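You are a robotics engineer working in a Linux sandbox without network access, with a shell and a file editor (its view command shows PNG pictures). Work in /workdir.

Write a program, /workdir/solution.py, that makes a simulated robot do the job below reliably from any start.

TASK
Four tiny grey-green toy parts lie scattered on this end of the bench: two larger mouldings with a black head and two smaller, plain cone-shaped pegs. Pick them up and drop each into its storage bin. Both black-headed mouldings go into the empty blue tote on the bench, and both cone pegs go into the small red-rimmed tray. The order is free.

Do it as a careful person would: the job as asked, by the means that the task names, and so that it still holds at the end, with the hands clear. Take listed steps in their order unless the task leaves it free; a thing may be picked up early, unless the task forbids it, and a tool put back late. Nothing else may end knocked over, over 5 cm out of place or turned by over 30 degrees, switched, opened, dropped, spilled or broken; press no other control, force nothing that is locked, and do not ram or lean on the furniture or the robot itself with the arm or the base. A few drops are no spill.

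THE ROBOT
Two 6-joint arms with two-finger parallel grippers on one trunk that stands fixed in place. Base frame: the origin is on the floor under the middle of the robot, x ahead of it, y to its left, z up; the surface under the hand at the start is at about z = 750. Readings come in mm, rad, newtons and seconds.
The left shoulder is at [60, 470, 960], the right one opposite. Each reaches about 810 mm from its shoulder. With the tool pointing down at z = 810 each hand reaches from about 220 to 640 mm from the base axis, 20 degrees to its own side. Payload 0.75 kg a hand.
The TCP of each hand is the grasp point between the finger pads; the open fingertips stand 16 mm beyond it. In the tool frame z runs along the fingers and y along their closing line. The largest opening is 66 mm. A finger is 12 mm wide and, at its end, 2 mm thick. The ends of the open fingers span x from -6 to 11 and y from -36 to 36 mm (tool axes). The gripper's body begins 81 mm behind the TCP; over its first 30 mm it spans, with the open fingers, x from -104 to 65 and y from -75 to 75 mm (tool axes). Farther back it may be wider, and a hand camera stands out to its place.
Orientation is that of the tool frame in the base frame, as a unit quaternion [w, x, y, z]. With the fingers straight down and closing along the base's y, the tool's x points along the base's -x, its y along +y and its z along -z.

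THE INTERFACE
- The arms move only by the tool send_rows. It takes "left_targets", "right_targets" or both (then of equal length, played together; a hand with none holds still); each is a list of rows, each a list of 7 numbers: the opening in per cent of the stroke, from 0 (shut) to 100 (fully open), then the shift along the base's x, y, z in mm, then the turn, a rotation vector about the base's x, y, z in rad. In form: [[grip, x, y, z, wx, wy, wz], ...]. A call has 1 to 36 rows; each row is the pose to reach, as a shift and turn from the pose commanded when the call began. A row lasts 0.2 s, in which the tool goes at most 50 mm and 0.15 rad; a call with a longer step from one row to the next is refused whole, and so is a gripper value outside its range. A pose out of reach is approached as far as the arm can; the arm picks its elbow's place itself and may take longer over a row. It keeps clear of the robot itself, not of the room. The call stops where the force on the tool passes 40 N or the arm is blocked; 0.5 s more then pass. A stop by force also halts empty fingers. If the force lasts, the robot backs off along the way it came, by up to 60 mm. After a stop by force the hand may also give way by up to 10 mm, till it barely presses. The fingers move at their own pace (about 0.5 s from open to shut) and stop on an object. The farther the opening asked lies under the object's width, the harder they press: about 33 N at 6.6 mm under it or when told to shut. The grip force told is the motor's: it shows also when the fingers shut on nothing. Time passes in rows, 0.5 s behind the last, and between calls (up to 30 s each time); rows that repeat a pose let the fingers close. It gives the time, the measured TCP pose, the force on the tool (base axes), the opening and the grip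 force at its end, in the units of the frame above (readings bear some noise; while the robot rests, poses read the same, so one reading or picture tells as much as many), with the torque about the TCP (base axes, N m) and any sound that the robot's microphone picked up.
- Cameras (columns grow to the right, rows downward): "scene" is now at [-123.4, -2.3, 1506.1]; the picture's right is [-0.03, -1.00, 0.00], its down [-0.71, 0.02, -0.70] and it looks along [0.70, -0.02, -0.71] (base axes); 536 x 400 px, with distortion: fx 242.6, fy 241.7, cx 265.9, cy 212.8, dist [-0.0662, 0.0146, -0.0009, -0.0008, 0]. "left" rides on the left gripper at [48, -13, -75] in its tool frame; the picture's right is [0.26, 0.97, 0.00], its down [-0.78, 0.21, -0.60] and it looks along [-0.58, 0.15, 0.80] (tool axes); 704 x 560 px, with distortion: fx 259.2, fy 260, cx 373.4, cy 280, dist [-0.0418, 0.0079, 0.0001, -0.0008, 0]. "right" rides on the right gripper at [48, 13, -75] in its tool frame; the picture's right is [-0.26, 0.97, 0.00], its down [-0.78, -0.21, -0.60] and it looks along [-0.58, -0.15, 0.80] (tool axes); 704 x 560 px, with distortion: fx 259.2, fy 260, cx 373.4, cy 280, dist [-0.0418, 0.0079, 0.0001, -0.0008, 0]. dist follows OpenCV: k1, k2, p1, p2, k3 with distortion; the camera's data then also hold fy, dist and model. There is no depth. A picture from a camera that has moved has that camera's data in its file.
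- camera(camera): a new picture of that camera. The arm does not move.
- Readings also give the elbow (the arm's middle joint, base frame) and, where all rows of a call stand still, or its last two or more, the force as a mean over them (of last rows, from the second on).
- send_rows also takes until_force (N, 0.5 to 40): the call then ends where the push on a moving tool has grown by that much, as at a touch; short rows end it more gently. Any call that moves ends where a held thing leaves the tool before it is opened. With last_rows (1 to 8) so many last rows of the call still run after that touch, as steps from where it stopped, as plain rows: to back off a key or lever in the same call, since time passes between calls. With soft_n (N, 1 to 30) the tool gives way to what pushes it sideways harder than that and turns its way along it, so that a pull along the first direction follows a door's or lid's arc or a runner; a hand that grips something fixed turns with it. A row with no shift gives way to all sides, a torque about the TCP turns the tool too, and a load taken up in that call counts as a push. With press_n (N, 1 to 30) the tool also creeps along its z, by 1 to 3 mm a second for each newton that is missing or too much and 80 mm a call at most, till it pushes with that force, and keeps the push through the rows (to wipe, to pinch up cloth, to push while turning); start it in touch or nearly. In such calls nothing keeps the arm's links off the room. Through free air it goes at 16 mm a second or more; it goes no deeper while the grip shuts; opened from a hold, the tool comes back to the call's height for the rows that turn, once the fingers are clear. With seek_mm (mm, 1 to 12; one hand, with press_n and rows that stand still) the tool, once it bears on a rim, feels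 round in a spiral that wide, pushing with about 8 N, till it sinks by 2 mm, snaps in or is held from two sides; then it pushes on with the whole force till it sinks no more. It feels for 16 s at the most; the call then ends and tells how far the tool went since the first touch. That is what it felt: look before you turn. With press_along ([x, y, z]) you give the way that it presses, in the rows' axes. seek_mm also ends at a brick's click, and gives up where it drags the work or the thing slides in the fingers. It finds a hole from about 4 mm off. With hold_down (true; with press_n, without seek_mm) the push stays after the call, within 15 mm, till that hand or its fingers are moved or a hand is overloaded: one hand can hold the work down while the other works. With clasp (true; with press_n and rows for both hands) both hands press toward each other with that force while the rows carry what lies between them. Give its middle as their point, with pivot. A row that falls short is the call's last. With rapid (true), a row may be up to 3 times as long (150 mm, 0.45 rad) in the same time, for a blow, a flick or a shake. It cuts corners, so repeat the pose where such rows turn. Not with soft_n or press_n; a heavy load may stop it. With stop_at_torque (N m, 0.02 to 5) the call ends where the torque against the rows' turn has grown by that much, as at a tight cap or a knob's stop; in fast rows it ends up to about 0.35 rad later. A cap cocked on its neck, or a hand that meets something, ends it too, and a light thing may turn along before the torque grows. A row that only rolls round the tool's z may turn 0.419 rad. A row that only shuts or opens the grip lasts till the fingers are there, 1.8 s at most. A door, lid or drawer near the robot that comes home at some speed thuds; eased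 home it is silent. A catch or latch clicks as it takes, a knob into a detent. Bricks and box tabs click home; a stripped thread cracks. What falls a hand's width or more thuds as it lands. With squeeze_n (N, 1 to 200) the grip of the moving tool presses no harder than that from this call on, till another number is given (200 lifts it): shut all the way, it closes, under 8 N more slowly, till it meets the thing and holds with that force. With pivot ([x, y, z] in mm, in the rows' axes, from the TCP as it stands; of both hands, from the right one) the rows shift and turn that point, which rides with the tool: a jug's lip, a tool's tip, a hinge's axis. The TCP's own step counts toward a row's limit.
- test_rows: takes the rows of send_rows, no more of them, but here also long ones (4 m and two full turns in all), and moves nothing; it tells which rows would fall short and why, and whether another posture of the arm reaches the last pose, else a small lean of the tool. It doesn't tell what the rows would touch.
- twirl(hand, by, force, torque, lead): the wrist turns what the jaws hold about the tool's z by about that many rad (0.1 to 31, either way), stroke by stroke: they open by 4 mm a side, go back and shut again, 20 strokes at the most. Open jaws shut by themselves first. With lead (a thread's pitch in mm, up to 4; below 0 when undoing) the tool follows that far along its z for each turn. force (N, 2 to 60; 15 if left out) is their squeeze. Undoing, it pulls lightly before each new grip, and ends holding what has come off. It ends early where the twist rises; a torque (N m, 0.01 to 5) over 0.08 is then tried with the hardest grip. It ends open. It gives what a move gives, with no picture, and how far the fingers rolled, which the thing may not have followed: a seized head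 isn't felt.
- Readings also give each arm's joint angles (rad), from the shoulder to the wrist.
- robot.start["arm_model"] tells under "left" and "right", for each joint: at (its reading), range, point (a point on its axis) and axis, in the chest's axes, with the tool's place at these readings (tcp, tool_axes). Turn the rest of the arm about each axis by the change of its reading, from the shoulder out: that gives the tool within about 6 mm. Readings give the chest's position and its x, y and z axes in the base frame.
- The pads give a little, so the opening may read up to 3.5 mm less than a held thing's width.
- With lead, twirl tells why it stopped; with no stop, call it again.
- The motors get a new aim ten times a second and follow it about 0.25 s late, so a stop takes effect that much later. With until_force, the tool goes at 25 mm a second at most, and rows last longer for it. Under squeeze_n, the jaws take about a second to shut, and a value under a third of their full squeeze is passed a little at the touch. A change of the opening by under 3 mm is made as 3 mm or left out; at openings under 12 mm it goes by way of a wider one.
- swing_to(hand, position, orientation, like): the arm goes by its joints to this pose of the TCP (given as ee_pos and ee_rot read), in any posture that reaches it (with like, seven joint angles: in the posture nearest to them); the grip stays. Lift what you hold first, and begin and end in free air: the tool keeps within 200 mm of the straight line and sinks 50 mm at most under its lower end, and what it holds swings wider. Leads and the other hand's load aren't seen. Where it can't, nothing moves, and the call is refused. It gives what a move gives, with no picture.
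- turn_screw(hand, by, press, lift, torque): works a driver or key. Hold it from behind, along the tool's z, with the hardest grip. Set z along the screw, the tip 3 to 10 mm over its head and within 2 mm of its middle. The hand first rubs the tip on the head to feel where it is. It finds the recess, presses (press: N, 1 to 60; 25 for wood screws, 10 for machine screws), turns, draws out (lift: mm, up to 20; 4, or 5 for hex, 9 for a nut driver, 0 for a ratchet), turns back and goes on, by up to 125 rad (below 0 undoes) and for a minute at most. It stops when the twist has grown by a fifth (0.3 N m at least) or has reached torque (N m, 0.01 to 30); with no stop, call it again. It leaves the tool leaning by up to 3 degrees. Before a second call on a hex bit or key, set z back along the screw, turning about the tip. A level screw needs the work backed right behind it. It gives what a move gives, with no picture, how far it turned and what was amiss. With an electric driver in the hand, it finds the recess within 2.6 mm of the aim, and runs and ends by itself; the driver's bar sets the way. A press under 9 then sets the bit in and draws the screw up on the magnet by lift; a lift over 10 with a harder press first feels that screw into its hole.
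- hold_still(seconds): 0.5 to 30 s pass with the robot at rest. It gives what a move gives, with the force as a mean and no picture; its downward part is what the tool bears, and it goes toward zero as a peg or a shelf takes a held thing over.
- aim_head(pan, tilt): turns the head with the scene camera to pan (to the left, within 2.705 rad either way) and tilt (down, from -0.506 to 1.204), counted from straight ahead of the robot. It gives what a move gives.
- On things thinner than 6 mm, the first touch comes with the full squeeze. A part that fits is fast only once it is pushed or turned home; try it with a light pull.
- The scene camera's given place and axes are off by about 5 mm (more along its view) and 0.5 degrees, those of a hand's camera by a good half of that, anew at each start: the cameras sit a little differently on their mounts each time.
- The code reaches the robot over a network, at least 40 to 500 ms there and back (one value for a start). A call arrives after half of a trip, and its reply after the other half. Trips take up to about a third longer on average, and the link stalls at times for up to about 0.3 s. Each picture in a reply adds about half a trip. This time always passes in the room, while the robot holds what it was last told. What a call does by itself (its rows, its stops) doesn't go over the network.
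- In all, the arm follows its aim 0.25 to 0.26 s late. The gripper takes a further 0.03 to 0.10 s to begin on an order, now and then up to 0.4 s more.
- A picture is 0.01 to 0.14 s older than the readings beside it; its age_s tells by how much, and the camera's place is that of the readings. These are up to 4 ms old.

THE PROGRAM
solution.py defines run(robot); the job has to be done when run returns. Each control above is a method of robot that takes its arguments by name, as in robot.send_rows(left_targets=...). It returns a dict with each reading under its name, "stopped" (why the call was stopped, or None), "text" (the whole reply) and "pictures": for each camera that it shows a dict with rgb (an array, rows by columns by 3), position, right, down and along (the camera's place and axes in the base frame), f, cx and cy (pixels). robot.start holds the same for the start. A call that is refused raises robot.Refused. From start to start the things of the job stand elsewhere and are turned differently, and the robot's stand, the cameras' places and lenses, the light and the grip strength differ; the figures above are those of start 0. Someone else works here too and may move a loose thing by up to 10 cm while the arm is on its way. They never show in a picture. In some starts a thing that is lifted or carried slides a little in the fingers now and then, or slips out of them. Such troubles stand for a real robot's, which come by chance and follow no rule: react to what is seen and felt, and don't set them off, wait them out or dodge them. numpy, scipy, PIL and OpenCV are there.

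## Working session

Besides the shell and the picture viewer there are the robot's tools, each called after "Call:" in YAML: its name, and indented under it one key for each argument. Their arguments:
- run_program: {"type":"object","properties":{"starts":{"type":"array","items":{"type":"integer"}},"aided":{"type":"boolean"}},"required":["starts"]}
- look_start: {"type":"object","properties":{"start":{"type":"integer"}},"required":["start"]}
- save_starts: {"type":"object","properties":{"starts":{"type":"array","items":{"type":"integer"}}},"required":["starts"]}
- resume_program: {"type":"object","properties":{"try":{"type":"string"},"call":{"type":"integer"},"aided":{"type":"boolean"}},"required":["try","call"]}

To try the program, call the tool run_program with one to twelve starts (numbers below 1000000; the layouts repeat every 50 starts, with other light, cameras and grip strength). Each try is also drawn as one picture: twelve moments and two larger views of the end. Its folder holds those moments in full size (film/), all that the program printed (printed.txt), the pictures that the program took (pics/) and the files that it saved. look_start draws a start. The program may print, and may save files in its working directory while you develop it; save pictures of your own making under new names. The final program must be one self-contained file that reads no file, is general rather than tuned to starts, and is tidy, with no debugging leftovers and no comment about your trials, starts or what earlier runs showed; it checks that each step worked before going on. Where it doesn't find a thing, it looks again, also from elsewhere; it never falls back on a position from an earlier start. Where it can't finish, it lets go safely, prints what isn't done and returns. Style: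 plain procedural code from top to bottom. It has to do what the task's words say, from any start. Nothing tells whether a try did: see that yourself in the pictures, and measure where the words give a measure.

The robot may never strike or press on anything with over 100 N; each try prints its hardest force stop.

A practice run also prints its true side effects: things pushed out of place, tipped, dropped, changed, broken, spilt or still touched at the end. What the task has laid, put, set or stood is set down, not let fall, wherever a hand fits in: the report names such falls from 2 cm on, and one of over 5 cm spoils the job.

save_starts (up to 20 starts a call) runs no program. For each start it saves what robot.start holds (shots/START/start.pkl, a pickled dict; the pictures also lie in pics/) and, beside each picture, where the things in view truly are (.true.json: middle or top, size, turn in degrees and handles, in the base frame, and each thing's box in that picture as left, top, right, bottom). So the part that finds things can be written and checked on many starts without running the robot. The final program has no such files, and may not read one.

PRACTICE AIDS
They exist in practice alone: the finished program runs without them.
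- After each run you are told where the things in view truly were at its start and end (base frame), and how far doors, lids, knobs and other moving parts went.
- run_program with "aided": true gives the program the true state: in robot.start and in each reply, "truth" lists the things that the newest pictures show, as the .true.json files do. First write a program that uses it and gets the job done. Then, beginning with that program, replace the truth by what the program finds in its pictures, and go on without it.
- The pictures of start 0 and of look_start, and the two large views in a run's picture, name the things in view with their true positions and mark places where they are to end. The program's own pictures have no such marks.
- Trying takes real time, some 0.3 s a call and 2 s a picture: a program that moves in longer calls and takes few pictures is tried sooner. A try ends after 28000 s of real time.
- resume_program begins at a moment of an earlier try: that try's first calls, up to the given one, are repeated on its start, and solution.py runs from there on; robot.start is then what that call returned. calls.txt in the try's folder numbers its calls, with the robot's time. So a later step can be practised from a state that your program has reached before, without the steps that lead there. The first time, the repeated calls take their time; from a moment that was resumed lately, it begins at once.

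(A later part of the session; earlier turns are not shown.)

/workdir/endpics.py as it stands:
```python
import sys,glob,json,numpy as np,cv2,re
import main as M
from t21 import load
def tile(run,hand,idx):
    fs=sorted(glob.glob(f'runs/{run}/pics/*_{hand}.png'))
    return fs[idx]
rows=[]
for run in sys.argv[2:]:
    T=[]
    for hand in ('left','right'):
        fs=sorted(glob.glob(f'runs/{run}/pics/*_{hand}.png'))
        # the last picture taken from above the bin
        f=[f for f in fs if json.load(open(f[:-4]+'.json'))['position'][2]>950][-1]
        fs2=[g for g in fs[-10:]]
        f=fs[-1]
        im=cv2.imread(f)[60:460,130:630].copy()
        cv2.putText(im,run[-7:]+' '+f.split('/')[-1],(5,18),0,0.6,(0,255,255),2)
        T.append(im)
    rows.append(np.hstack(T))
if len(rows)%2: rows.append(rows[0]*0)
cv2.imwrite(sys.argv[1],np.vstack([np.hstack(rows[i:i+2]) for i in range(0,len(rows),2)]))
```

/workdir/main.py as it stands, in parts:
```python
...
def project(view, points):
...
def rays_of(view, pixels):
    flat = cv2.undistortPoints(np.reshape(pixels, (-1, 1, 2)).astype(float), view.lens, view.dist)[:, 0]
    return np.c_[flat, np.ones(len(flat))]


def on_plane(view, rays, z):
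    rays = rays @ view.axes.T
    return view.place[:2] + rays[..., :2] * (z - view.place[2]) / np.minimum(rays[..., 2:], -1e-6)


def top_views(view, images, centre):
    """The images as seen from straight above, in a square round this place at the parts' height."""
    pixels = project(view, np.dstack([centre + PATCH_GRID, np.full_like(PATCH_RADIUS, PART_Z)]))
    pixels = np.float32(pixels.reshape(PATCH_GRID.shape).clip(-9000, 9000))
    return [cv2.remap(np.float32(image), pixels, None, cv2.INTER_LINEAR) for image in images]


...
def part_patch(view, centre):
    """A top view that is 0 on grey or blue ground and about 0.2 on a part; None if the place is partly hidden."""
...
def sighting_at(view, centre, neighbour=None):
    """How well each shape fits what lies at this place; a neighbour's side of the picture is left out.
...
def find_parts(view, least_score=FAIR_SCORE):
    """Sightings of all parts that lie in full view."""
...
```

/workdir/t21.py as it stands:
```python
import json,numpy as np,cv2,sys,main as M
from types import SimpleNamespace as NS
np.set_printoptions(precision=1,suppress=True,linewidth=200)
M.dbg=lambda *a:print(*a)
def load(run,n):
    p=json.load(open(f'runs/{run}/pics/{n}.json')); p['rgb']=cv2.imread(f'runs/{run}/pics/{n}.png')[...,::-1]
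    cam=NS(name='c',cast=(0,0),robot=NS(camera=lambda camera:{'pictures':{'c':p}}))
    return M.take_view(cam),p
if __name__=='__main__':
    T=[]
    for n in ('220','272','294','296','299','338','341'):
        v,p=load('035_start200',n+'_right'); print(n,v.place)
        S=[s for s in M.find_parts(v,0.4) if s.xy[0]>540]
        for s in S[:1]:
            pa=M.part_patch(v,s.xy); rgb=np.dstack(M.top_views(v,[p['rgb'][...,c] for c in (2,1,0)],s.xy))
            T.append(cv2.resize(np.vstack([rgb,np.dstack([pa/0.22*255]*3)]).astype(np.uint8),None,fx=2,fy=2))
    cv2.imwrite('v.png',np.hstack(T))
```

Call:
run_program:
  starts: [301,307,312,318,324,329,333,338,342,344,348,349]

```text
start 301: the program ran to its end; ended at 499 s after 300 calls; force stops 0; side effects: none; picture: runs/040_start301/film.png
truly, at the start (base frame, mm): black-headed moulding middle [374.0, -16.0, 757.0], turned -77.0 degrees; empty blue tote middle [526.0, -79.0, 786.0], turned -90.0 degrees; black-headed moulding middle [362.0, -115.0, 757.0], turned -104.0 degrees; cone peg middle [323.0, 180.0, 755.0], turned -90.0 degrees; small red tray middle [501.0, 212.0, 763.0], turned -90.0 degrees; cone peg middle [308.0, 254.0, 755.0], turned -20.0 degrees; red stop button of the right fume booth middle [458.0, 548.0, 985.0], slid to -0.0 (shut 0.0, open 4.0); green start button of the right fume booth middle [458.0, 554.0, 898.0], slid to -0.0 (shut 0.0, open 4.0); fan speed knob of the right fume booth middle [455.0, 548.0, 820.0], turned to 0.0 degrees (shut 0.0, open 120.0)
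truly, at the end (base frame, mm): black-headed moulding middle [577.0, -93.0, 758.0], turned -90.0 degrees; empty blue tote middle [526.0, -79.0, 786.0], turned -90.0 degrees; cone peg middle [492.0, 183.0, 758.0], turned -11.0 degrees; small red tray middle [501.0, 212.0, 763.0], turned -90.0 degrees; cone peg middle [497.0, 232.0, 758.0], turned -11.0 degrees; fan speed knob of the right fume booth middle [455.0, 548.0, 820.0], turned to 0.0 degrees (shut 0.0, open 120.0); steel paint mask with 4 windows middle [425.0, 710.0, 759.0], turned -90.0 degrees
truly, parts that move: red stop button of the right fume booth slides from 0 (shut) to 4 (open) mm: -0 at the start, -0 to -0 on the way, -0 at the end; green start button of the right fume booth slides from 0 (shut) to 4 (open) mm: -0 at the start, -0 to -0 on the way, -0 at the end; fan speed knob of the right fume booth turns from 0 (shut) to 120 (open) degrees: 0 at the start, 0 to 0 on the way, 0 at the end
Done: 2 of 2 mouldings seen in the tote.
Done: 2 of 2 pegs seen in the tray.

start 307: the program ran to its end; ended at 451 s after 309 calls; force stops 0; side effects: none; picture: runs/040_start307/film.png
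truly, at the start (base frame, mm): black-headed moulding middle [442.0, -90.0, 757.0], turned 97.0 degrees; empty blue tote middle [576.0, -129.0, 786.0], turned -90.0 degrees; black-headed moulding middle [386.0, -120.0, 757.0], turned -134.0 degrees; cone peg middle [373.0, 130.0, 755.0], turned -90.0 degrees; small red tray middle [551.0, 163.0, 763.0], turned -90.0 degrees; cone peg middle [358.0, 204.0, 755.0], turned -20.0 degrees; green start button of the right fume booth middle [508.0, 504.0, 898.0], slid to -0.0 (shut 0.0, open 4.0); fan speed knob of the right fume booth middle [505.0, 498.0, 820.0], turned to 0.0 degrees (shut 0.0, open 120.0)
truly, at the end (base frame, mm): black-headed moulding middle [616.0, -159.0, 759.0], turned 87.0 degrees; empty blue tote middle [576.0, -129.0, 786.0], turned -90.0 degrees; black-headed moulding middle [573.0, -196.0, 759.0], turned 180.0 degrees; cone peg middle [583.0, 107.0, 757.0], turned 6.0 degrees; small red tray middle [551.0, 163.0, 763.0], turned -90.0 degrees; cone peg middle [553.0, 180.0, 758.0], turned -23.0 degrees; fan speed knob of the right fume booth middle [505.0, 498.0, 820.0], turned to 0.0 degrees (shut 0.0, open 120.0); steel paint mask with 4 windows middle [475.0, 660.0, 759.0], turned -90.0 degrees
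truly, parts that move: green start button of the right fume booth slides from 0 (shut) to 4 (open) mm: -0 at the start, -0 to -0 on the way, -0 at the end; fan speed knob of the right fume booth turns from 0 (shut) to 120 (open) degrees: 0 at the start, 0 to 0 on the way, 0 at the end; red stop button of the right fume booth slides from 0 (shut) to 4 (open) mm: -0 at the start, -0 to -0 on the way, -0 at the end
Done: 2 of 2 mouldings seen in the tote.
Done: 2 of 2 pegs seen in the tray.

start 312: the program ran to its end; ended at 526 s after 317 calls; force stops 0; side effects: none; picture: runs/040_start312/film.png
truly, at the start (base frame, mm): black-headed moulding middle [298.0, 96.0, 757.0], turned -99.0 degrees; empty blue tote middle [526.0, -79.0, 786.0], turned -90.0 degrees; black-headed moulding middle [305.0, 24.0, 757.0], turned 139.0 degrees; cone peg middle [323.0, 180.0, 755.0], turned -90.0 degrees; small red tray middle [501.0, 212.0, 763.0], turned -90.0 degrees; cone peg middle [308.0, 254.0, 755.0], turned -20.0 degrees; red stop button of the right fume booth middle [458.0, 548.0, 985.0], slid to -0.0 (shut 0.0, open 4.0); green start button of the right fume booth middle [458.0, 554.0, 898.0], slid to -0.0 (shut 0.0, open 4.0); fan speed knob of the right fume booth middle [455.0, 548.0, 820.0], turned to 0.0 degrees (shut 0.0, open 120.0); steel paint mask with 4 windows middle [425.0, 710.0, 759.0], turned -90.0 degrees
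truly, at the end (base frame, mm): empty blue tote middle [526.0, -79.0, 786.0], turned -90.0 degrees; black-headed moulding middle [581.0, -87.0, 758.0], turned 176.0 degrees; cone peg middle [491.0, 180.0, 758.0], turned -20.0 degrees; small red tray middle [501.0, 212.0, 763.0], turned -90.0 degrees; cone peg middle [504.0, 241.0, 758.0], turned -18.0 degrees; steel paint mask with 4 windows middle [425.0, 710.0, 759.0], turned -90.0 degrees
truly, parts that move: red stop button of the right fume booth slides from 0 (shut) to 4 (open) mm: -0 at the start, -0 to -0 on the way, -0 at the end; green start button of the right fume booth slides from 0 (shut) to 4 (open) mm: -0 at the start, -0 to -0 on the way, -0 at the end; fan speed knob of the right fume booth turns from 0 (shut) to 120 (open) degrees: 0 at the start, 0 to 0 on the way, 0 at the end
Done: 2 of 2 mouldings seen in the tote.
Done: 2 of 2 pegs seen in the tray.

start 318: the program ran to its end; ended at 433 s after 324 calls; force stops 0; side effects: none; picture: runs/040_start318/film.png
truly, at the start (base frame, mm): black-headed moulding middle [305.0, -19.0, 757.0], turned -89.0 degrees; empty blue tote middle [526.0, -79.0, 786.0], turned -90.0 degrees; black-headed moulding middle [395.0, -102.0, 757.0], turned -167.0 degrees; cone peg middle [323.0, 180.0, 755.0], turned -90.0 degrees; small red tray middle [501.0, 213.0, 763.0], turned -90.0 degrees; cone peg middle [308.0, 254.0, 755.0], turned -20.0 degrees; red stop button of the right fume booth middle [458.0, 548.0, 985.0], slid to -0.0 (shut 0.0, open 4.0); green start button of the right fume booth middle [458.0, 554.0, 898.0], slid to -0.0 (shut 0.0, open 4.0); fan speed knob of the right fume booth middle [455.0, 548.0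, 820.0], turned to 0.0 degrees (shut 0.0, open 120.0)
truly, at the end (base frame, mm): black-headed moulding middle [549.0, -138.0, 759.0], turned 172.0 degrees; empty blue tote middle [526.0, -79.0, 786.0], turned -90.0 degrees; black-headed moulding middle [573.0, -91.0, 758.0], turned -179.0 degrees; cone peg middle [504.0, 210.0, 758.0], turned -143.0 degrees; small red tray middle [501.0, 213.0, 763.0], turned -90.0 degrees; cone peg middle [517.0, 247.0, 758.0], turned -8.0 degrees
truly, parts that move: red stop button of the right fume booth slides from 0 (shut) to 4 (open) mm: -0 at the start, -0 to -0 on the way, -0 at the end; green start button of the right fume booth slides from 0 (shut) to 4 (open) mm: -0 at the start, -0 to -0 on the way, -0 at the end; fan speed knob of the right fume booth turns from 0 (shut) to 120 (open) degrees: 0 at the start, 0 to 0 on the way, 0 at the end
Putting a peg away: stopped in row 5 (left hand): the held thing left the tool; the commanded pose is now the measured one
Done: 2 of 2 mouldings seen in the tote.
Done: 2 of 2 pegs seen in the tray.

start 324: the program ran to its end; ended at 391 s after 278 calls; force stops 0; side effects: none; picture: runs/040_start324/film.png
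truly, at the start (base frame, mm): black-headed moulding middle [312.0, 45.0, 757.0], turned 69.0 degrees; empty blue tote middle [476.0, -29.0, 786.0], turned -90.0 degrees; black-headed moulding middle [241.0, 13.0, 757.0], turned 145.0 degrees; cone peg middle [273.0, 230.0, 755.0], turned -90.0 degrees; small red tray middle [451.0, 262.0, 763.0], turned -90.0 degrees; cone peg middle [258.0, 304.0, 755.0], turned -20.0 degrees; red stop button of the right fume booth middle [408.0, 598.0, 985.0], slid to -0.0 (shut 0.0, open 4.0); green start button of the right fume booth middle [408.0, 604.0, 898.0], slid to -0.0 (shut 0.0, open 4.0); fan speed knob of the right fume booth middle [405.0, 598.0, 820.0], turned to 0.0 degrees (shut 0.0, open 120.0)
truly, at the end (base frame, mm): empty blue tote middle [476.0, -29.0, 786.0], turned -90.0 degrees; black-headed moulding middle [476.0, -45.0, 759.0], turned -117.0 degrees; cone peg middle [453.0, 231.0, 758.0], turned 8.0 degrees; small red tray middle [451.0, 262.0, 763.0], turned -90.0 degrees; cone peg middle [446.0, 282.0, 758.0], turned -12.0 degrees; red stop button of the right fume booth middle [408.0, 598.0, 985.0], slid to -0.0 (shut 0.0, open 4.0); green start button of the right fume booth middle [408.0, 604.0, 898.0], slid to -0.0 (shut 0.0, open 4.0); fan speed knob of the right fume booth middle [405.0, 598.0, 820.0], turned to 0.0 degrees (shut 0.0, open 120.0)
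truly, parts that move: red stop button of the right fume booth slides from 0 (shut) to 4 (open) mm: -0 at the start, -0 to -0 on the way, -0 at the end; green start button of the right fume booth slides from 0 (shut) to 4 (open) mm: -0 at the start, -0 to -0 on the way, -0 at the end; fan speed knob of the right fume booth turns from 0 (shut) to 120 (open) degrees: 0 at the start, 0 to 0 on the way, 0 at the end
Done: 2 of 2 mouldings seen in the tote.
Done: 2 of 2 pegs seen in the tray.

start 329: the program ran to its end; ended at 539 s after 385 calls; force stops 0; side effects: none; picture: runs/040_start329/film.png
truly, at the start (base frame, mm): black-headed moulding middle [362.0, -94.0, 757.0], turned 139.0 degrees; empty blue tote middle [526.0, -79.0, 786.0], turned -90.0 degrees; black-headed moulding middle [266.0, -99.0, 757.0], turned -10.0 degrees; cone peg middle [323.0, 180.0, 755.0], turned -90.0 degrees; small red tray middle [501.0, 213.0, 763.0], turned -90.0 degrees; cone peg middle [308.0, 254.0, 755.0], turned -20.0 degrees; red stop button of the right fume booth middle [458.0, 548.0, 985.0], slid to -0.0 (shut 0.0, open 4.0); green start button of the right fume booth middle [458.0, 554.0, 898.0], slid to -0.0 (shut 0.0, open 4.0)
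truly, at the end (base frame, mm): empty blue tote middle [526.0, -79.0, 786.0], turned -90.0 degrees; cone peg middle [521.0, 204.0, 762.0], turned 54.0 degrees; small red tray middle [501.0, 213.0, 763.0], turned -90.0 degrees; cone peg middle [507.0, 239.0, 757.0], turned -4.0 degrees; steel paint mask with 4 windows middle [425.0, 710.0, 759.0], turned -90.0 degrees
truly, parts that move: red stop button of the right fume booth slides from 0 (shut) to 4 (open) mm: -0 at the start, -0 to -0 on the way, -0 at the end; green start button of the right fume booth slides from 0 (shut) to 4 (open) mm: -0 at the start, -0 to -0 on the way, -0 at the end; fan speed knob of the right fume booth turns from 0 (shut) to 120 (open) degrees: 0 at the start, 0 to 0 on the way, 0 at the end
Not done: 1 of 2 mouldings seen in the tote.
Done: 2 of 2 pegs seen in the tray.

start 333: the program ran to its end; ended at 533 s after 367 calls; force stops 0; side effects: none; picture: runs/040_start333/film.png
truly, at the start (base frame, mm): black-headed moulding middle [294.0, -95.0, 757.0], turned 129.0 degrees; empty blue tote middle [526.0, -79.0, 786.0], turned -90.0 degrees; black-headed moulding middle [380.0, -137.0, 757.0], turned 1.0 degrees; cone peg middle [323.0, 180.0, 755.0], turned -90.0 degrees; small red tray middle [501.0, 213.0, 763.0], turned -90.0 degrees; cone peg middle [308.0, 254.0, 755.0], turned -20.0 degrees; red stop button of the right fume booth middle [458.0, 548.0, 985.0], slid to -0.0 (shut 0.0, open 4.0); green start button of the right fume booth middle [458.0, 554.0, 898.0], slid to -0.0 (shut 0.0, open 4.0); fan speed knob of the right fume booth middle [455.0, 548.0, 820.0], turned to 0.0 degrees (shut 0.0, open 120.0)
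truly, at the end (base frame, mm): empty blue tote middle [526.0, -79.0, 786.0], turned -90.0 degrees; black-headed moulding middle [573.0, -93.0, 758.0], turned 8.0 degrees; cone peg middle [509.0, 212.0, 757.0], turned -14.0 degrees; small red tray middle [501.0, 213.0, 763.0], turned -90.0 degrees; cone peg middle [503.0, 242.0, 758.0], turned -10.0 degrees; steel paint mask with 4 windows middle [425.0, 710.0, 759.0], turned -90.0 degrees
truly, parts that move: red stop button of the right fume booth slides from 0 (shut) to 4 (open) mm: -0 at the start, -0 to -0 on the way, -0 at the end; green start button of the right fume booth slides from 0 (shut) to 4 (open) mm: -0 at the start, -0 to -0 on the way, -0 at the end; fan speed knob of the right fume booth turns from 0 (shut) to 120 (open) degrees: 0 at the start, 0 to 0 on the way, 0 at the end
Putting a peg away: stopped in row 7 (left hand): the held thing left the tool; the commanded pose is now the measured one
Putting a moulding away: it is not seen where it was let go
Done: 2 of 2 mouldings seen in the tote.
Done: 2 of 2 pegs seen in the tray.

start 338: the program ran to its end; ended at 392 s after 258 calls; force stops 0; side effects: none; picture: runs/040_start338/film.png
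truly, at the start (base frame, mm): black-headed moulding middle [346.0, 62.0, 757.0], turned -72.0 degrees; empty blue tote middle [576.0, -79.0, 786.0], turned -90.0 degrees; black-headed moulding middle [433.0, -41.0, 757.0], turned 140.0 degrees; cone peg middle [373.0, 180.0, 755.0], turned -90.0 degrees; small red tray middle [551.0, 213.0, 763.0], turned -90.0 degrees; cone peg middle [358.0, 254.0, 755.0], turned -20.0 degrees; red stop button of the right fume booth middle [508.0, 548.0, 985.0], slid to -0.0 (shut 0.0, open 4.0); green start button of the right fume booth middle [508.0, 554.0, 898.0], slid to -0.0 (shut 0.0, open 4.0); fan speed knob of the right fume booth middle [505.0, 548.0, 820.0], turned to 0.0 degrees (shut 0.0, open 120.0)
truly, at the end (base frame, mm): black-headed moulding middle [621.0, -119.0, 758.0], turned -176.0 degrees; empty blue tote middle [576.0, -79.0, 786.0], turned -90.0 degrees; cone peg middle [566.0, 198.0, 757.0], turned -10.0 degrees; small red tray middle [551.0, 213.0, 763.0], turned -90.0 degrees; cone peg middle [556.0, 229.0, 758.0], turned -17.0 degrees; green start button of the right fume booth middle [508.0, 554.0, 898.0], slid to -0.0 (shut 0.0, open 4.0); fan speed knob of the right fume booth middle [505.0, 548.0, 820.0], turned to 0.0 degrees (shut 0.0, open 120.0)
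truly, parts that move: red stop button of the right fume booth slides from 0 (shut) to 4 (open) mm: -0 at the start, -0 to -0 on the way, -0 at the end; green start button of the right fume booth slides from 0 (shut) to 4 (open) mm: -0 at the start, -0 to -0 on the way, -0 at the end; fan speed knob of the right fume booth turns from 0 (shut) to 120 (open) degrees: 0 at the start, 0 to 0 on the way, 0 at the end
Done: 2 of 2 mouldings seen in the tote.
Done: 2 of 2 pegs seen in the tray.

start 342: the program ran to its end; ended at 441 s after 287 calls; force stops 0; side effects: none; picture: runs/040_start342/film.png
truly, at the start (base frame, mm): black-headed moulding middle [254.0, 104.0, 757.0], turned -105.0 degrees; empty blue tote middle [476.0, -79.0, 786.0], turned -90.0 degrees; black-headed moulding middle [305.0, -122.0, 757.0], turned 168.0 degrees; cone peg middle [273.0, 180.0, 755.0], turned -90.0 degrees; small red tray middle [451.0, 212.0, 763.0], turned -90.0 degrees; cone peg middle [258.0, 254.0, 755.0], turned -20.0 degrees; red stop button of the right fume booth middle [408.0, 548.0, 985.0], slid to -0.0 (shut 0.0, open 4.0); green start button of the right fume booth middle [408.0, 554.0, 898.0], slid to -0.0 (shut 0.0, open 4.0); fan speed knob of the right fume booth middle [405.0, 548.0, 820.0], turned to 0.0 degrees (shut 0.0, open 120.0); steel paint mask with 4 windows middle [375.0, 710.0, 759.0], turned -90.0 degrees
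truly, at the end (base frame, mm): black-headed moulding middle [477.0, -96.0, 759.0], turned -134.0 degrees; empty blue tote middle [476.0, -79.0, 786.0], turned -90.0 degrees; black-headed moulding middle [518.0, -62.0, 759.0], turned -177.0 degrees; cone peg middle [465.0, 294.0, 757.0], turned -120.0 degrees; small red tray middle [451.0, 212.0, 763.0], turned -90.0 degrees; cone peg middle [492.0, 180.0, 761.0], turned 48.0 degrees; red stop button of the right fume booth middle [408.0, 548.0, 985.0], slid to -0.0 (shut 0.0, open 4.0); green start button of the right fume booth middle [408.0, 554.0, 898.0], slid to -0.0 (shut 0.0, open 4.0); fan speed knob of the right fume booth middle [405.0, 548.0, 820.0], turned to 0.0 degrees (shut 0.0, open 120.0); steel paint mask with 4 windows middle [375.0, 710.0, 759.0], turned -90.0 degrees
truly, parts that move: red stop button of the right fume booth slides from 0 (shut) to 4 (open) mm: -0 at the start, -0 to -0 on the way, -0 at the end; green start button of the right fume booth slides from 0 (shut) to 4 (open) mm: -0 at the start, -0 to -0 on the way, -0 at the end; fan speed knob of the right fume booth turns from 0 (shut) to 120 (open) degrees: 0 at the start, 0 to 0 on the way, 0 at the end
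Putting a peg away: stopped in row 7 (left hand): the held thing left the tool; the commanded pose is now the measured one
Putting a peg away: stopped in row 3 (left hand): the held thing left the tool; the commanded pose is now the measured one
Done: 2 of 2 mouldings seen in the tote.
Done: 2 of 2 pegs seen in the tray.

start 344: the program ran to its end; ended at 379 s after 272 calls; force stops 0; side effects: none; picture: runs/040_start344/film.png
truly, at the start (base frame, mm): black-headed moulding middle [381.0, 77.0, 757.0], turned -136.0 degrees; empty blue tote middle [576.0, -29.0, 786.0], turned -90.0 degrees; black-headed moulding middle [335.0, -40.0, 757.0], turned -56.0 degrees; cone peg middle [373.0, 230.0, 755.0], turned -90.0 degrees; small red tray middle [551.0, 262.0, 763.0], turned -90.0 degrees; cone peg middle [358.0, 304.0, 755.0], turned -20.0 degrees; red stop button of the right fume booth middle [508.0, 598.0, 985.0], slid to -0.0 (shut 0.0, open 4.0); green start button of the right fume booth middle [508.0, 604.0, 898.0], slid to -0.0 (shut 0.0, open 4.0); fan speed knob of the right fume booth middle [505.0, 598.0, 820.0], turned to 0.0 degrees (shut 0.0, open 120.0)
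truly, at the end (base frame, mm): empty blue tote middle [576.0, -29.0, 786.0], turned -90.0 degrees; cone peg middle [553.0, 238.0, 758.0], turned 1.0 degrees; small red tray middle [551.0, 262.0, 763.0], turned -90.0 degrees; cone peg middle [539.0, 281.0, 758.0], turned -7.0 degrees; green start button of the right fume booth middle [508.0, 604.0, 898.0], slid to -0.0 (shut 0.0, open 4.0)
truly, parts that move: red stop button of the right fume booth slides from 0 (shut) to 4 (open) mm: -0 at the start, -0 to -0 on the way, -0 at the end; green start button of the right fume booth slides from 0 (shut) to 4 (open) mm: -0 at the start, -0 to -0 on the way, -0 at the end; fan speed knob of the right fume booth turns from 0 (shut) to 120 (open) degrees: 0 at the start, 0 to 0 on the way, 0 at the end
Done: 2 of 2 mouldings seen in the tote.
Done: 2 of 2 pegs seen in the tray.

start 348: the program ran to its end; ended at 584 s after 396 calls; force stops 0; side effects: none; picture: runs/040_start348/film.png
truly, at the start (base frame, mm): black-headed moulding middle [338.0, -36.0, 757.0], turned 145.0 degrees; empty blue tote middle [576.0, -129.0, 786.0], turned -90.0 degrees; black-headed moulding middle [414.0, -154.0, 757.0], turned 110.0 degrees; cone peg middle [373.0, 130.0, 755.0], turned -90.0 degrees; small red tray middle [551.0, 162.0, 763.0], turned -90.0 degrees; cone peg middle [358.0, 204.0, 755.0], turned -20.0 degrees; red stop button of the right fume booth middle [508.0, 498.0, 985.0], slid to -0.0 (shut 0.0, open 4.0); green start button of the right fume booth middle [508.0, 504.0, 898.0], slid to -0.0 (shut 0.0, open 4.0)
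truly, at the end (base frame, mm): empty blue tote middle [576.0, -129.0, 786.0], turned -90.0 degrees; black-headed moulding middle [571.0, -230.0, 762.0], turned -24.0 degrees; cone peg middle [565.0, 179.0, 758.0], turned -5.0 degrees; small red tray middle [551.0, 162.0, 763.0], turned -90.0 degrees; cone peg middle [583.0, 227.0, 757.0], turned -28.0 degrees; steel paint mask with 4 windows middle [475.0, 660.0, 759.0], turned -90.0 degrees
truly, parts that move: red stop button of the right fume booth slides from 0 (shut) to 4 (open) mm: -0 at the start, -0 to -0 on the way, -0 at the end; green start button of the right fume booth slides from 0 (shut) to 4 (open) mm: -0 at the start, -0 to -0 on the way, -0 at the end; fan speed knob of the right fume booth turns from 0 (shut) to 120 (open) degrees: 0 at the start, 0 to 0 on the way, 0 at the end
Putting a peg away: it is not seen where it was let go
Done: 2 of 2 mouldings seen in the tote.
Done: 2 of 2 pegs seen in the tray.

start 349: the program ran to its end; ended at 391 s after 257 calls; force stops 0; side effects: none; picture: runs/040_start349/film.png
truly, at the start (base frame, mm): black-headed moulding middle [355.0, 8.0, 757.0], turned -168.0 degrees; empty blue tote middle [576.0, -129.0, 786.0], turned -90.0 degrees; black-headed moulding middle [393.0, -38.0, 757.0], turned -108.0 degrees; cone peg middle [373.0, 130.0, 755.0], turned -90.0 degrees; small red tray middle [551.0, 162.0, 763.0], turned -90.0 degrees; cone peg middle [358.0, 204.0, 755.0], turned -20.0 degrees; red stop button of the right fume booth middle [508.0, 498.0, 985.0], slid to -0.0 (shut 0.0, open 4.0); green start button of the right fume booth middle [508.0, 504.0, 898.0], slid to -0.0 (shut 0.0, open 4.0); fan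 speed knob of the right fume booth middle [505.0, 498.0, 820.0], turned to 0.0 degrees (shut 0.0, open 120.0)
truly, at the end (base frame, mm): black-headed moulding middle [621.0, -171.0, 758.0], turned 174.0 degrees; empty blue tote middle [576.0, -129.0, 786.0], turned -90.0 degrees; cone peg middle [562.0, 134.0, 757.0], turned -11.0 degrees; small red tray middle [551.0, 162.0, 763.0], turned -90.0 degrees; cone peg middle [560.0, 179.0, 757.0], turned -17.0 degrees; fan speed knob of the right fume booth middle [505.0, 498.0, 820.0], turned to 0.0 degrees (shut 0.0, open 120.0); steel paint mask with 4 windows middle [475.0, 660.0, 759.0], turned -90.0 degrees
truly, parts that move: red stop button of the right fume booth slides from 0 (shut) to 4 (open) mm: -0 at the start, -0 to -0 on the way, -0 at the end; green start button of the right fume booth slides from 0 (shut) to 4 (open) mm: -0 at the start, -0 to -0 on the way, -0 at the end; fan speed knob of the right fume booth turns from 0 (shut) to 120 (open) degrees: 0 at the start, 0 to 0 on the way, 0 at the end
Done: 2 of 2 mouldings seen in the tote.
Done: 2 of 2 pegs seen in the tray.
```

```bash
cd /workdir; python3 endpics.py e1.png 040_start301 040_start307 040_start312 040_start318 040_start324 040_start333; python3 endpics.py e2.png 040_start338 040_start342 040_start344 040_start348 040_start349 040_start329;  ls runs/040_start329/pics | grep png | tr '\n' ' '; python3 - <<'E'
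import cv2,numpy as np,json,glob
fs=sorted(glob.glob('/workdir/runs/040_start329/pics/*_right.png'))
T=[]
for f in fs[5:29]:
    im=cv2.resize(cv2.imread(f)[0:440,80:680],None,fx=0.55,fy=0.55,interpolation=cv2.INTER_AREA)
    cv2.putText(im,f[-13:-10],(5,18),0,0.6,(0,255,255),2); T.append(im)
cv2.imwrite('/workdir/v.png',np.vstack([np.hstack(T[i:i+6]) for i in range(0,24,6)]))
E
```

```text
000_left.png 000_right.png 000_scene.png 004_scene.png 006_left.png 009_left.png 011_left.png 014_left.png 018_right.png 021_right.png 023_right.png 028_right.png 036_left.png 037_scene.png 040_left.png 042_left.png 045_left.png 058_left.png 081_left.png 082_scene.png 091_left.png 102_left.png 103_scene.png 106_left.png 108_left.png 111_left.png 128_left.png 147_left.png 148_scene.png 156_left.png 168_right.png 169_scene.png 172_right.png 174_right.png 176_right.png 191_right.png 200_right.png 201_scene.png 208_right.png 221_right.png 222_scene.png 225_right.png 227_right.png 229_right.png 244_right.png 256_right.png 257_scene.png 264_right.png 269_scene.png 271_left.png 273_left.png 276_left.png 279_left.png 285_right.png 288_right.png 291_right.png 295_right.png 298_scene.png 300_left.png 302_left.png 304_left.png 306_left.png 308_left.png 310_left.png 313_left.png 316_left.png 319_left.png 321_left.png 329_right.png 332_right.png 335_right.png 338_right.png 343_right.png 346_right.png 348_right.png 350_right.png 353_right.png 355_right.png 361_scene.png 364_left.png 366_left.png 368_left.png 371_left.png 375_left.png 378_left.png 381_left.png 384_left.png 387_left.png 389_left.png 397_right.png 400_right.png 403_right.png 406_right.png 410_right.png 413_right.png 415_right.png 419_right.png 422_right.png 424_right.png 
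```

View /workdir/v.png

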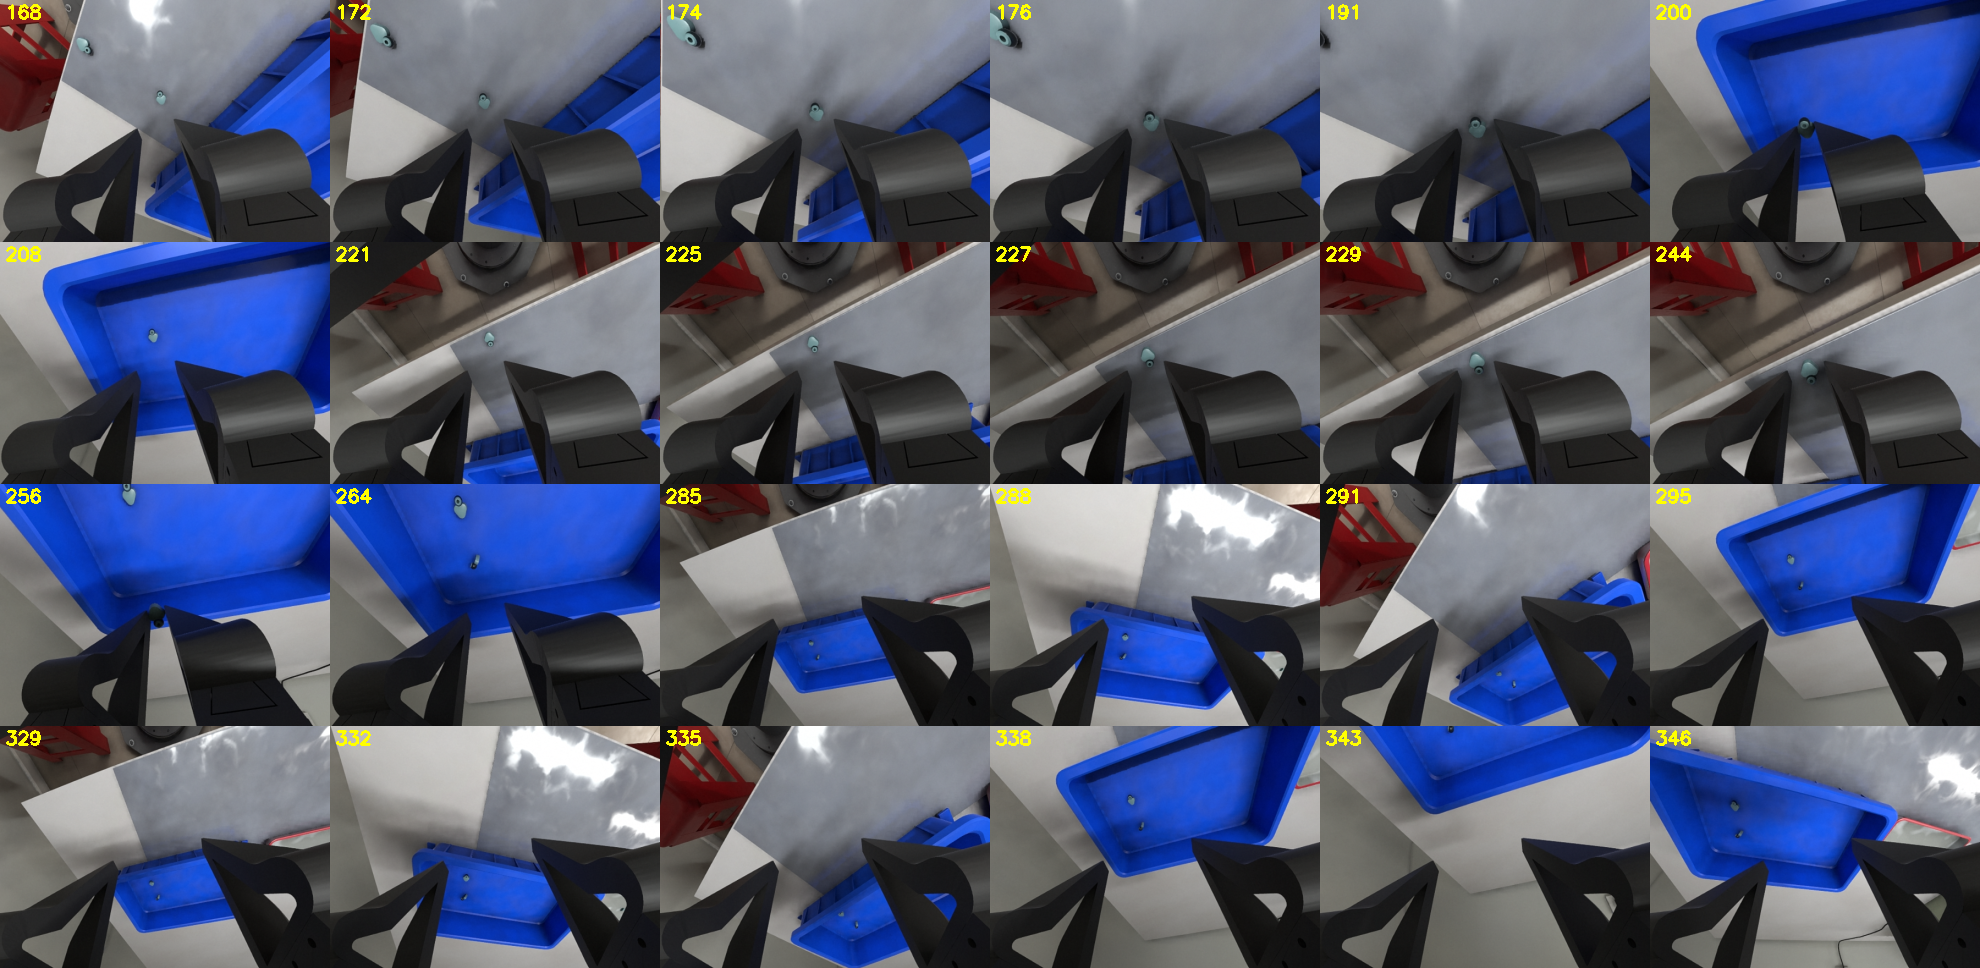

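View /workdir/e1.png

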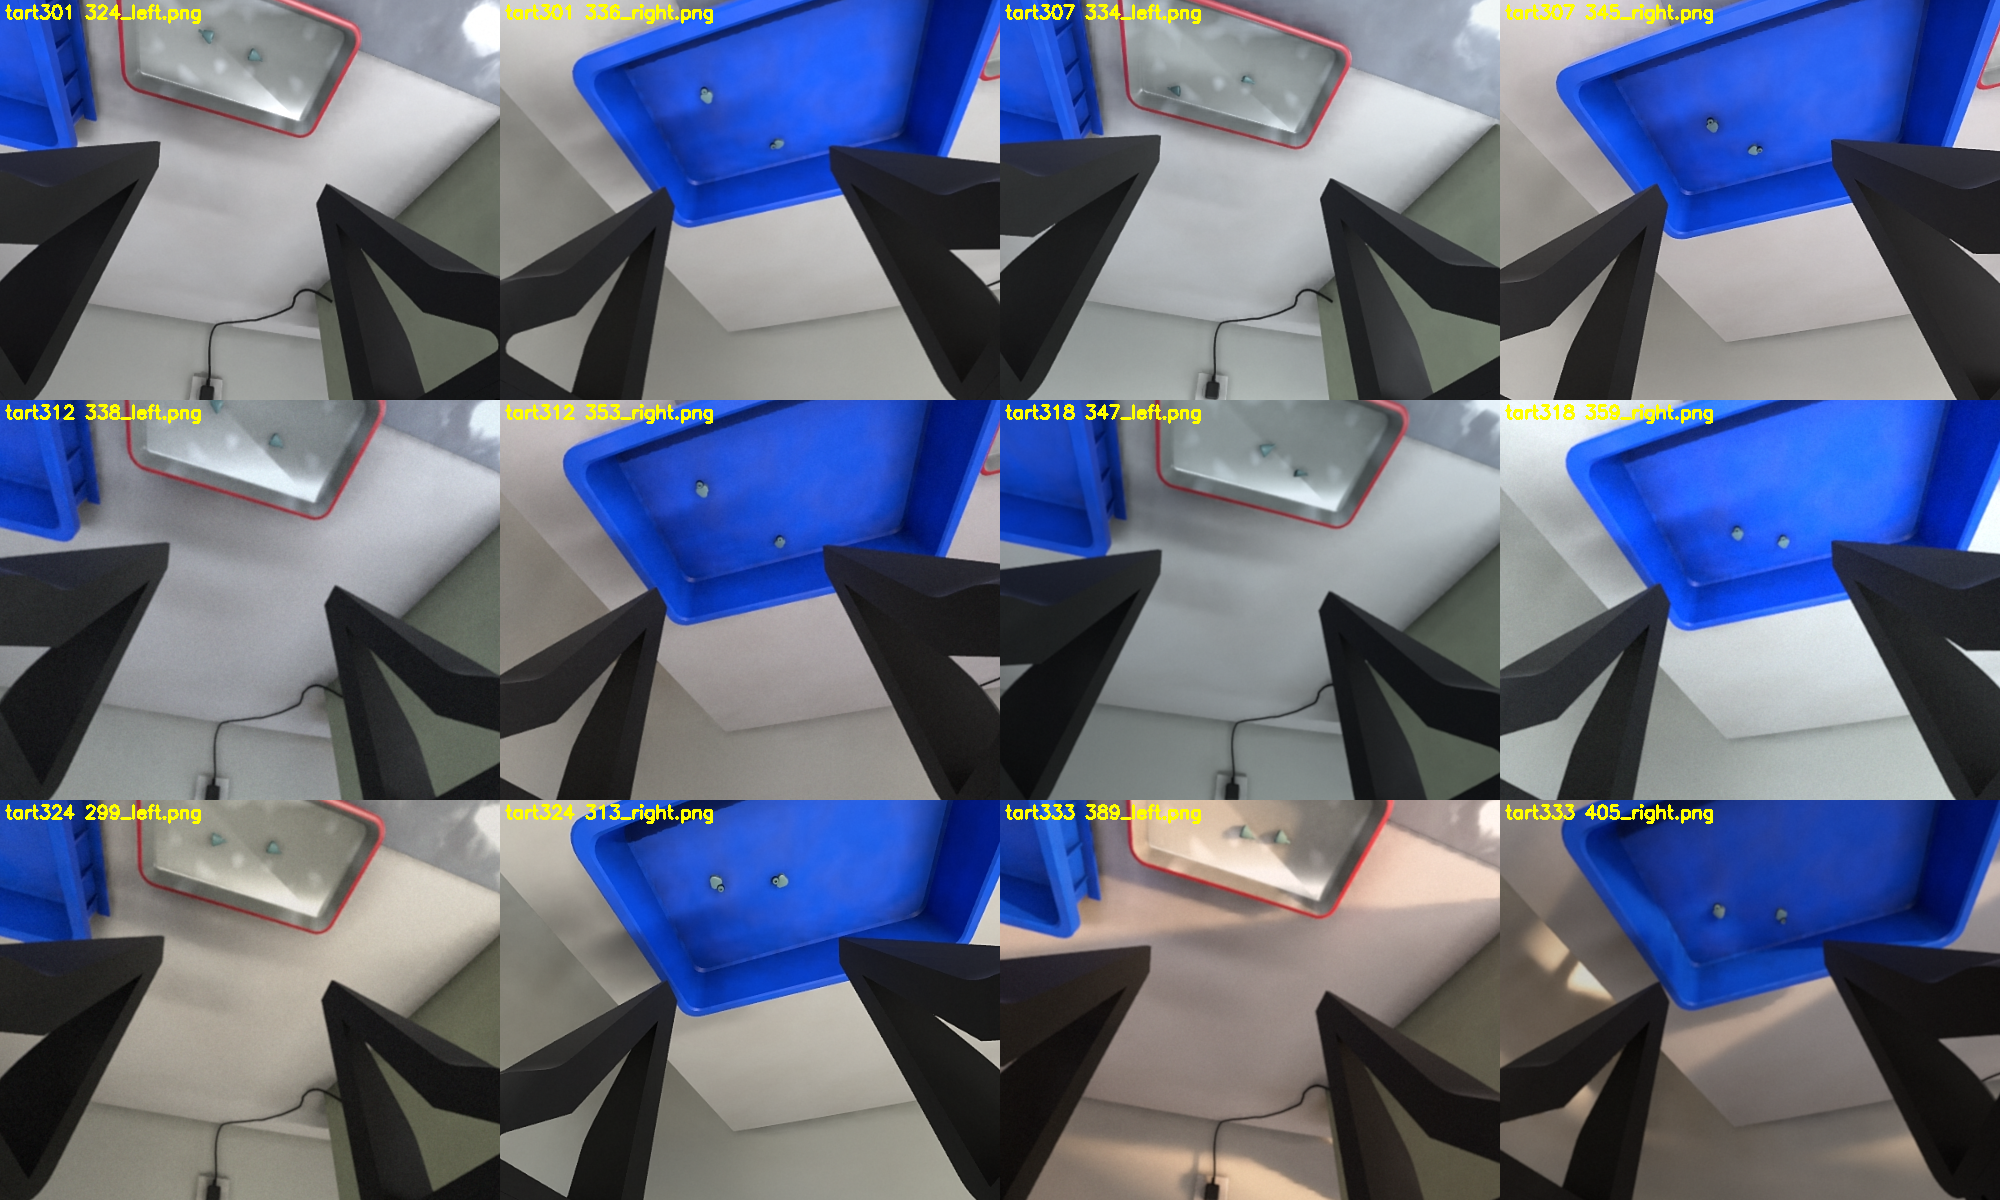

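View /workdir/e2.png

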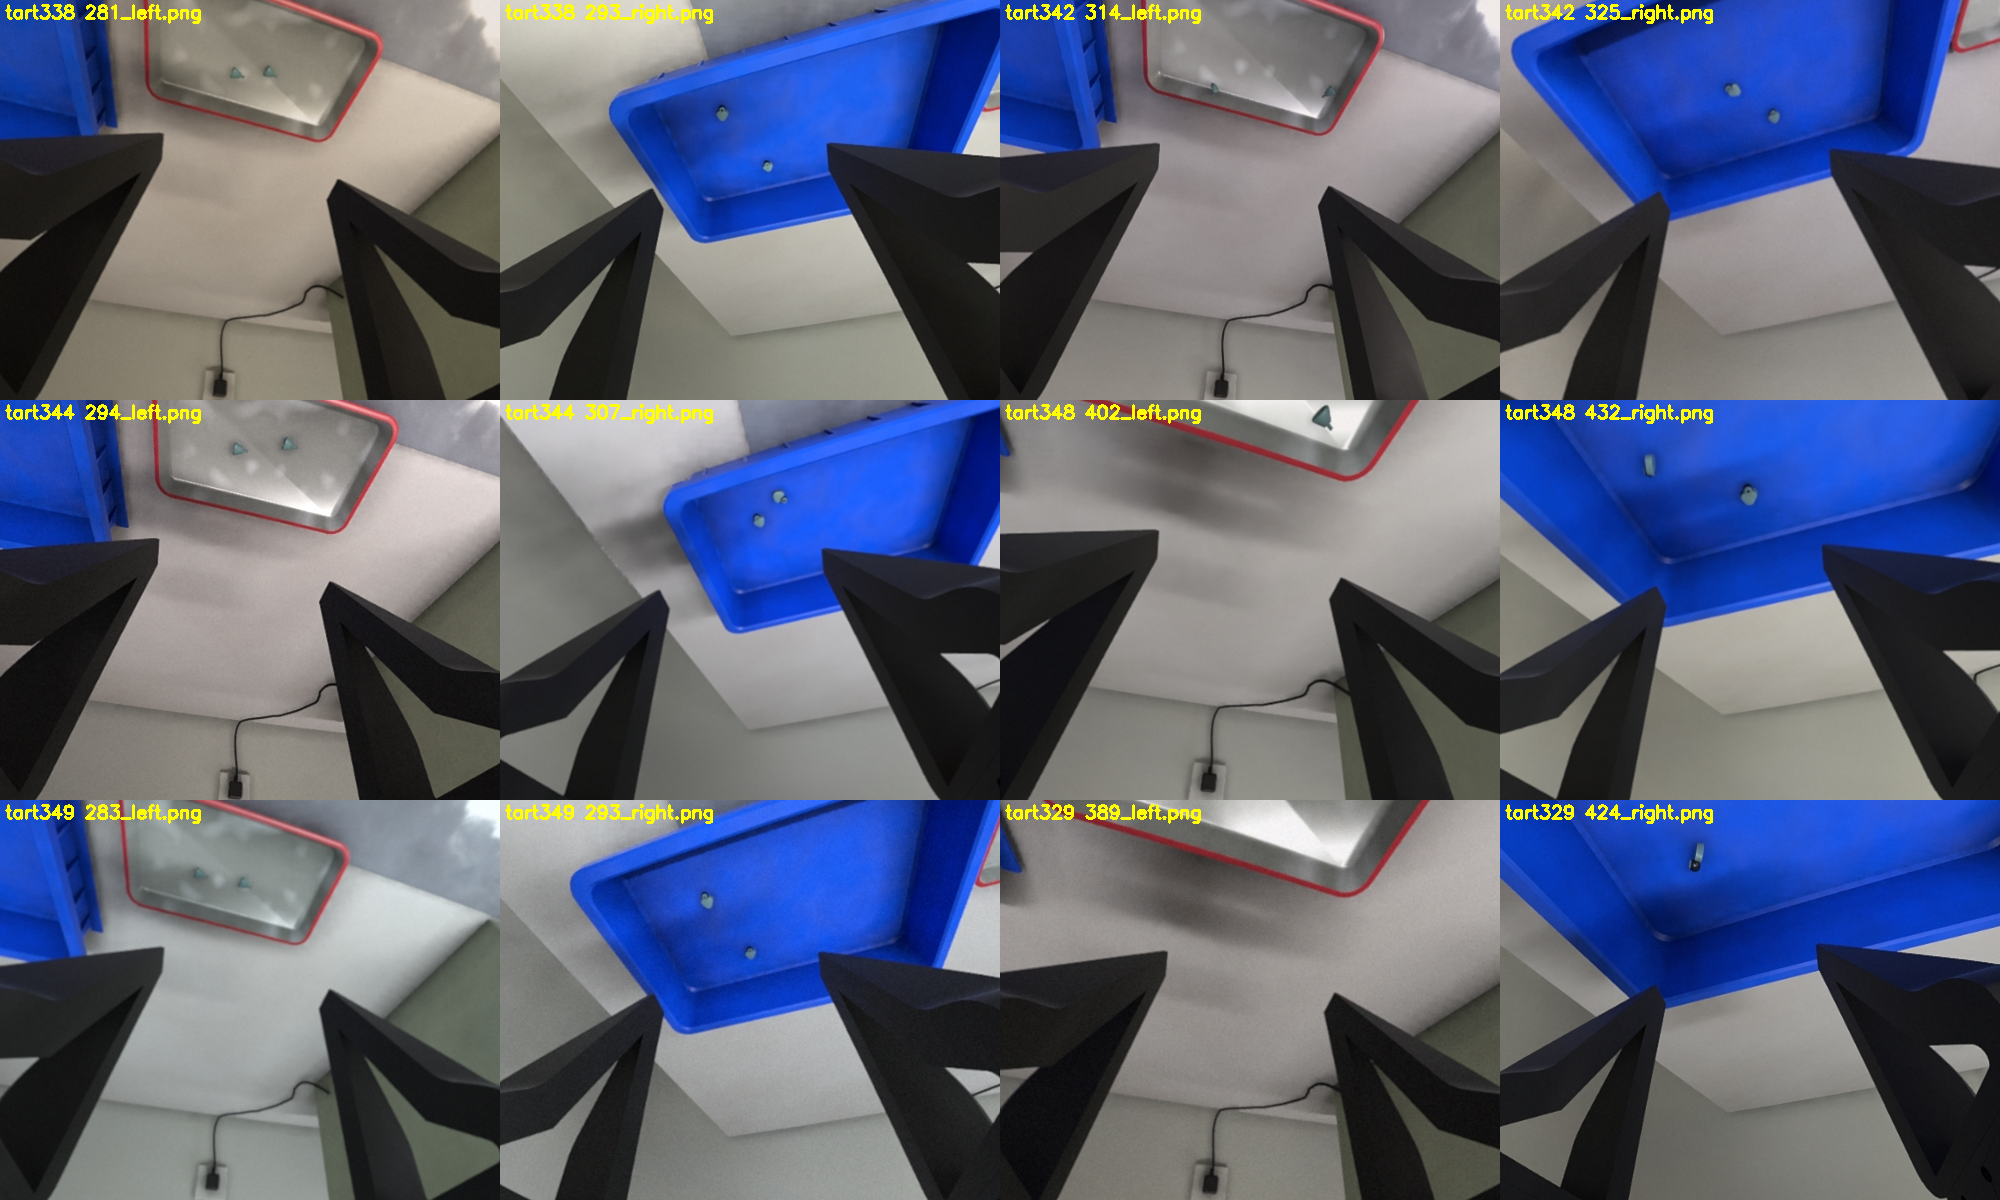

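```bash
cd /workdir; cat > t30.py <<'E'
import numpy as np,cv2,main as M
from t21 import load
M.dbg=lambda *a:None
def show(run,ns,near):
    T=[]
    for n in ns:
        v,p=load(run,n+'_right')
        cyan, blue = v.green - v.red, v.blue - v.green
        teal = (cyan - np.maximum(blue, 0) > 0.08) & (blue < 0.4) & (v.green > np.log(34))
        px=M.project(v,np.r_[near,756.5])[0]
        if not (20<px[0]<684 and 20<px[1]<540): print(n,'out'); continue
        x,y=px.astype(int); w=30
        # centre on the least blue pixel
        sub=cv2.GaussianBlur(blue,(0,0),1.5)[max(y-w,0):y+w,x-w:x+w]; j,i=np.unravel_index(sub.argmin(),sub.shape); px=np.array([x-w+i,max(y-w,0)+j]); x,y=px
        c=M.on_plane(v,M.rays_of(v,px),756.5)[0]
        s=M.sighting_at(v,c)
        print(n,v.place,c,'teal px',teal[max(y-12,0):y+12,x-12:x+12].sum(),'min blue %.2f'%blue[y,x],'score %.2f'%s.score,[round(f.score,2) for f in getattr(s,'fits',[])], 'found',[(t.xy.round(),round(t.score,2)) for t in M.find_parts(v,0.4)])
        pa=M.part_patch(v,c)
        if pa is not None:
            rgb=np.dstack(M.top_views(v,[p['rgb'][...,k] for k in (2,1,0)],c)); T.append(cv2.resize(np.vstack([rgb,np.dstack([pa/0.22*255]*3)]).astype(np.uint8),None,fx=1.5,fy=1.5))
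    return np.hstack(T)
im=show('040_start329',['264','285','288','291','295','338','346','348','353','355','424'],[575,-135])
cv2.imwrite('v.png',im)
E
python3 t30.py
```

```text
264 [ 475.6 -133.9  933.8] [ 558.9 -153.8] teal px 44 min blue 0.18 score 0.80 [0.8, 0.8, 0.77] found [(array([ 509., -162.]), 0.99), (array([ 563., -158.]), 0.81)]
285 [ 284.3  -68.5 1040.8] [ 526.7 -160.2] teal px 19 min blue 0.07 score 0.99 [0.99, 0.94, 0.94] found [(array([ 526., -161.]), 0.99)]
288 [ 328.  -147.   981.4] [ 576.8 -150.6] teal px 0 min blue 0.14 score 0.87 [0.87, 0.81, 0.79] found [(array([ 518., -157.]), 0.99)]
291 [295.8  -7.  953.9] [ 586.1 -159.7] teal px 5 min blue 0.10 score 0.91 [0.85, 0.77, 0.91] found [(array([ 524., -160.]), 0.99)]
295 [ 415.4 -110.8 1023.4] [ 570.8 -160. ] teal px 0 min blue 0.16 score 0.86 [0.86, 0.84, 0.85] found [(array([ 516., -164.]), 0.99)]
338 [ 416.8 -110.6 1023. ] [ 571.1 -160.4] teal px 0 min blue 0.19 score 0.86 [0.86, 0.83, 0.83] found [(array([ 516., -164.]), 0.99)]
346 [376.9 -73.7 995.4] [ 578.8 -157.7] teal px 6 min blue 0.09 score 0.83 [0.82, 0.8, 0.83] found [(array([ 521., -161.]), 0.99)]
348 [303.6 -21.3 991.6] [ 525.2 -160.6] teal px 30 min blue 0.07 score 0.99 [0.99, 0.93, 0.91] found [(array([ 525., -162.]), 0.99)]
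353 [ 460.4 -136.7  948.9] [ 561.4 -157.7] teal px 15 min blue 0.11 score 0.83 [0.83, 0.82, 0.78] found [(array([ 509., -163.]), 0.99)]
355 [ 474.7 -117.2  940. ] [ 559.3 -151.8] teal px 25 min blue 0.67 score 0.75 [0.69, 0.74, 0.75] found [(array([ 510., -162.]), 0.99), (array([ 563., -158.]), 0.8)]
424 [ 476.5 -117.6  939.3] [ 558.3 -151. ] teal px 27 min blue 0.73 score 0.70 [0.64, 0.7, 0.7] found [(array([ 510., -161.]), 0.97), (array([ 563., -157.]), 0.8)]
```

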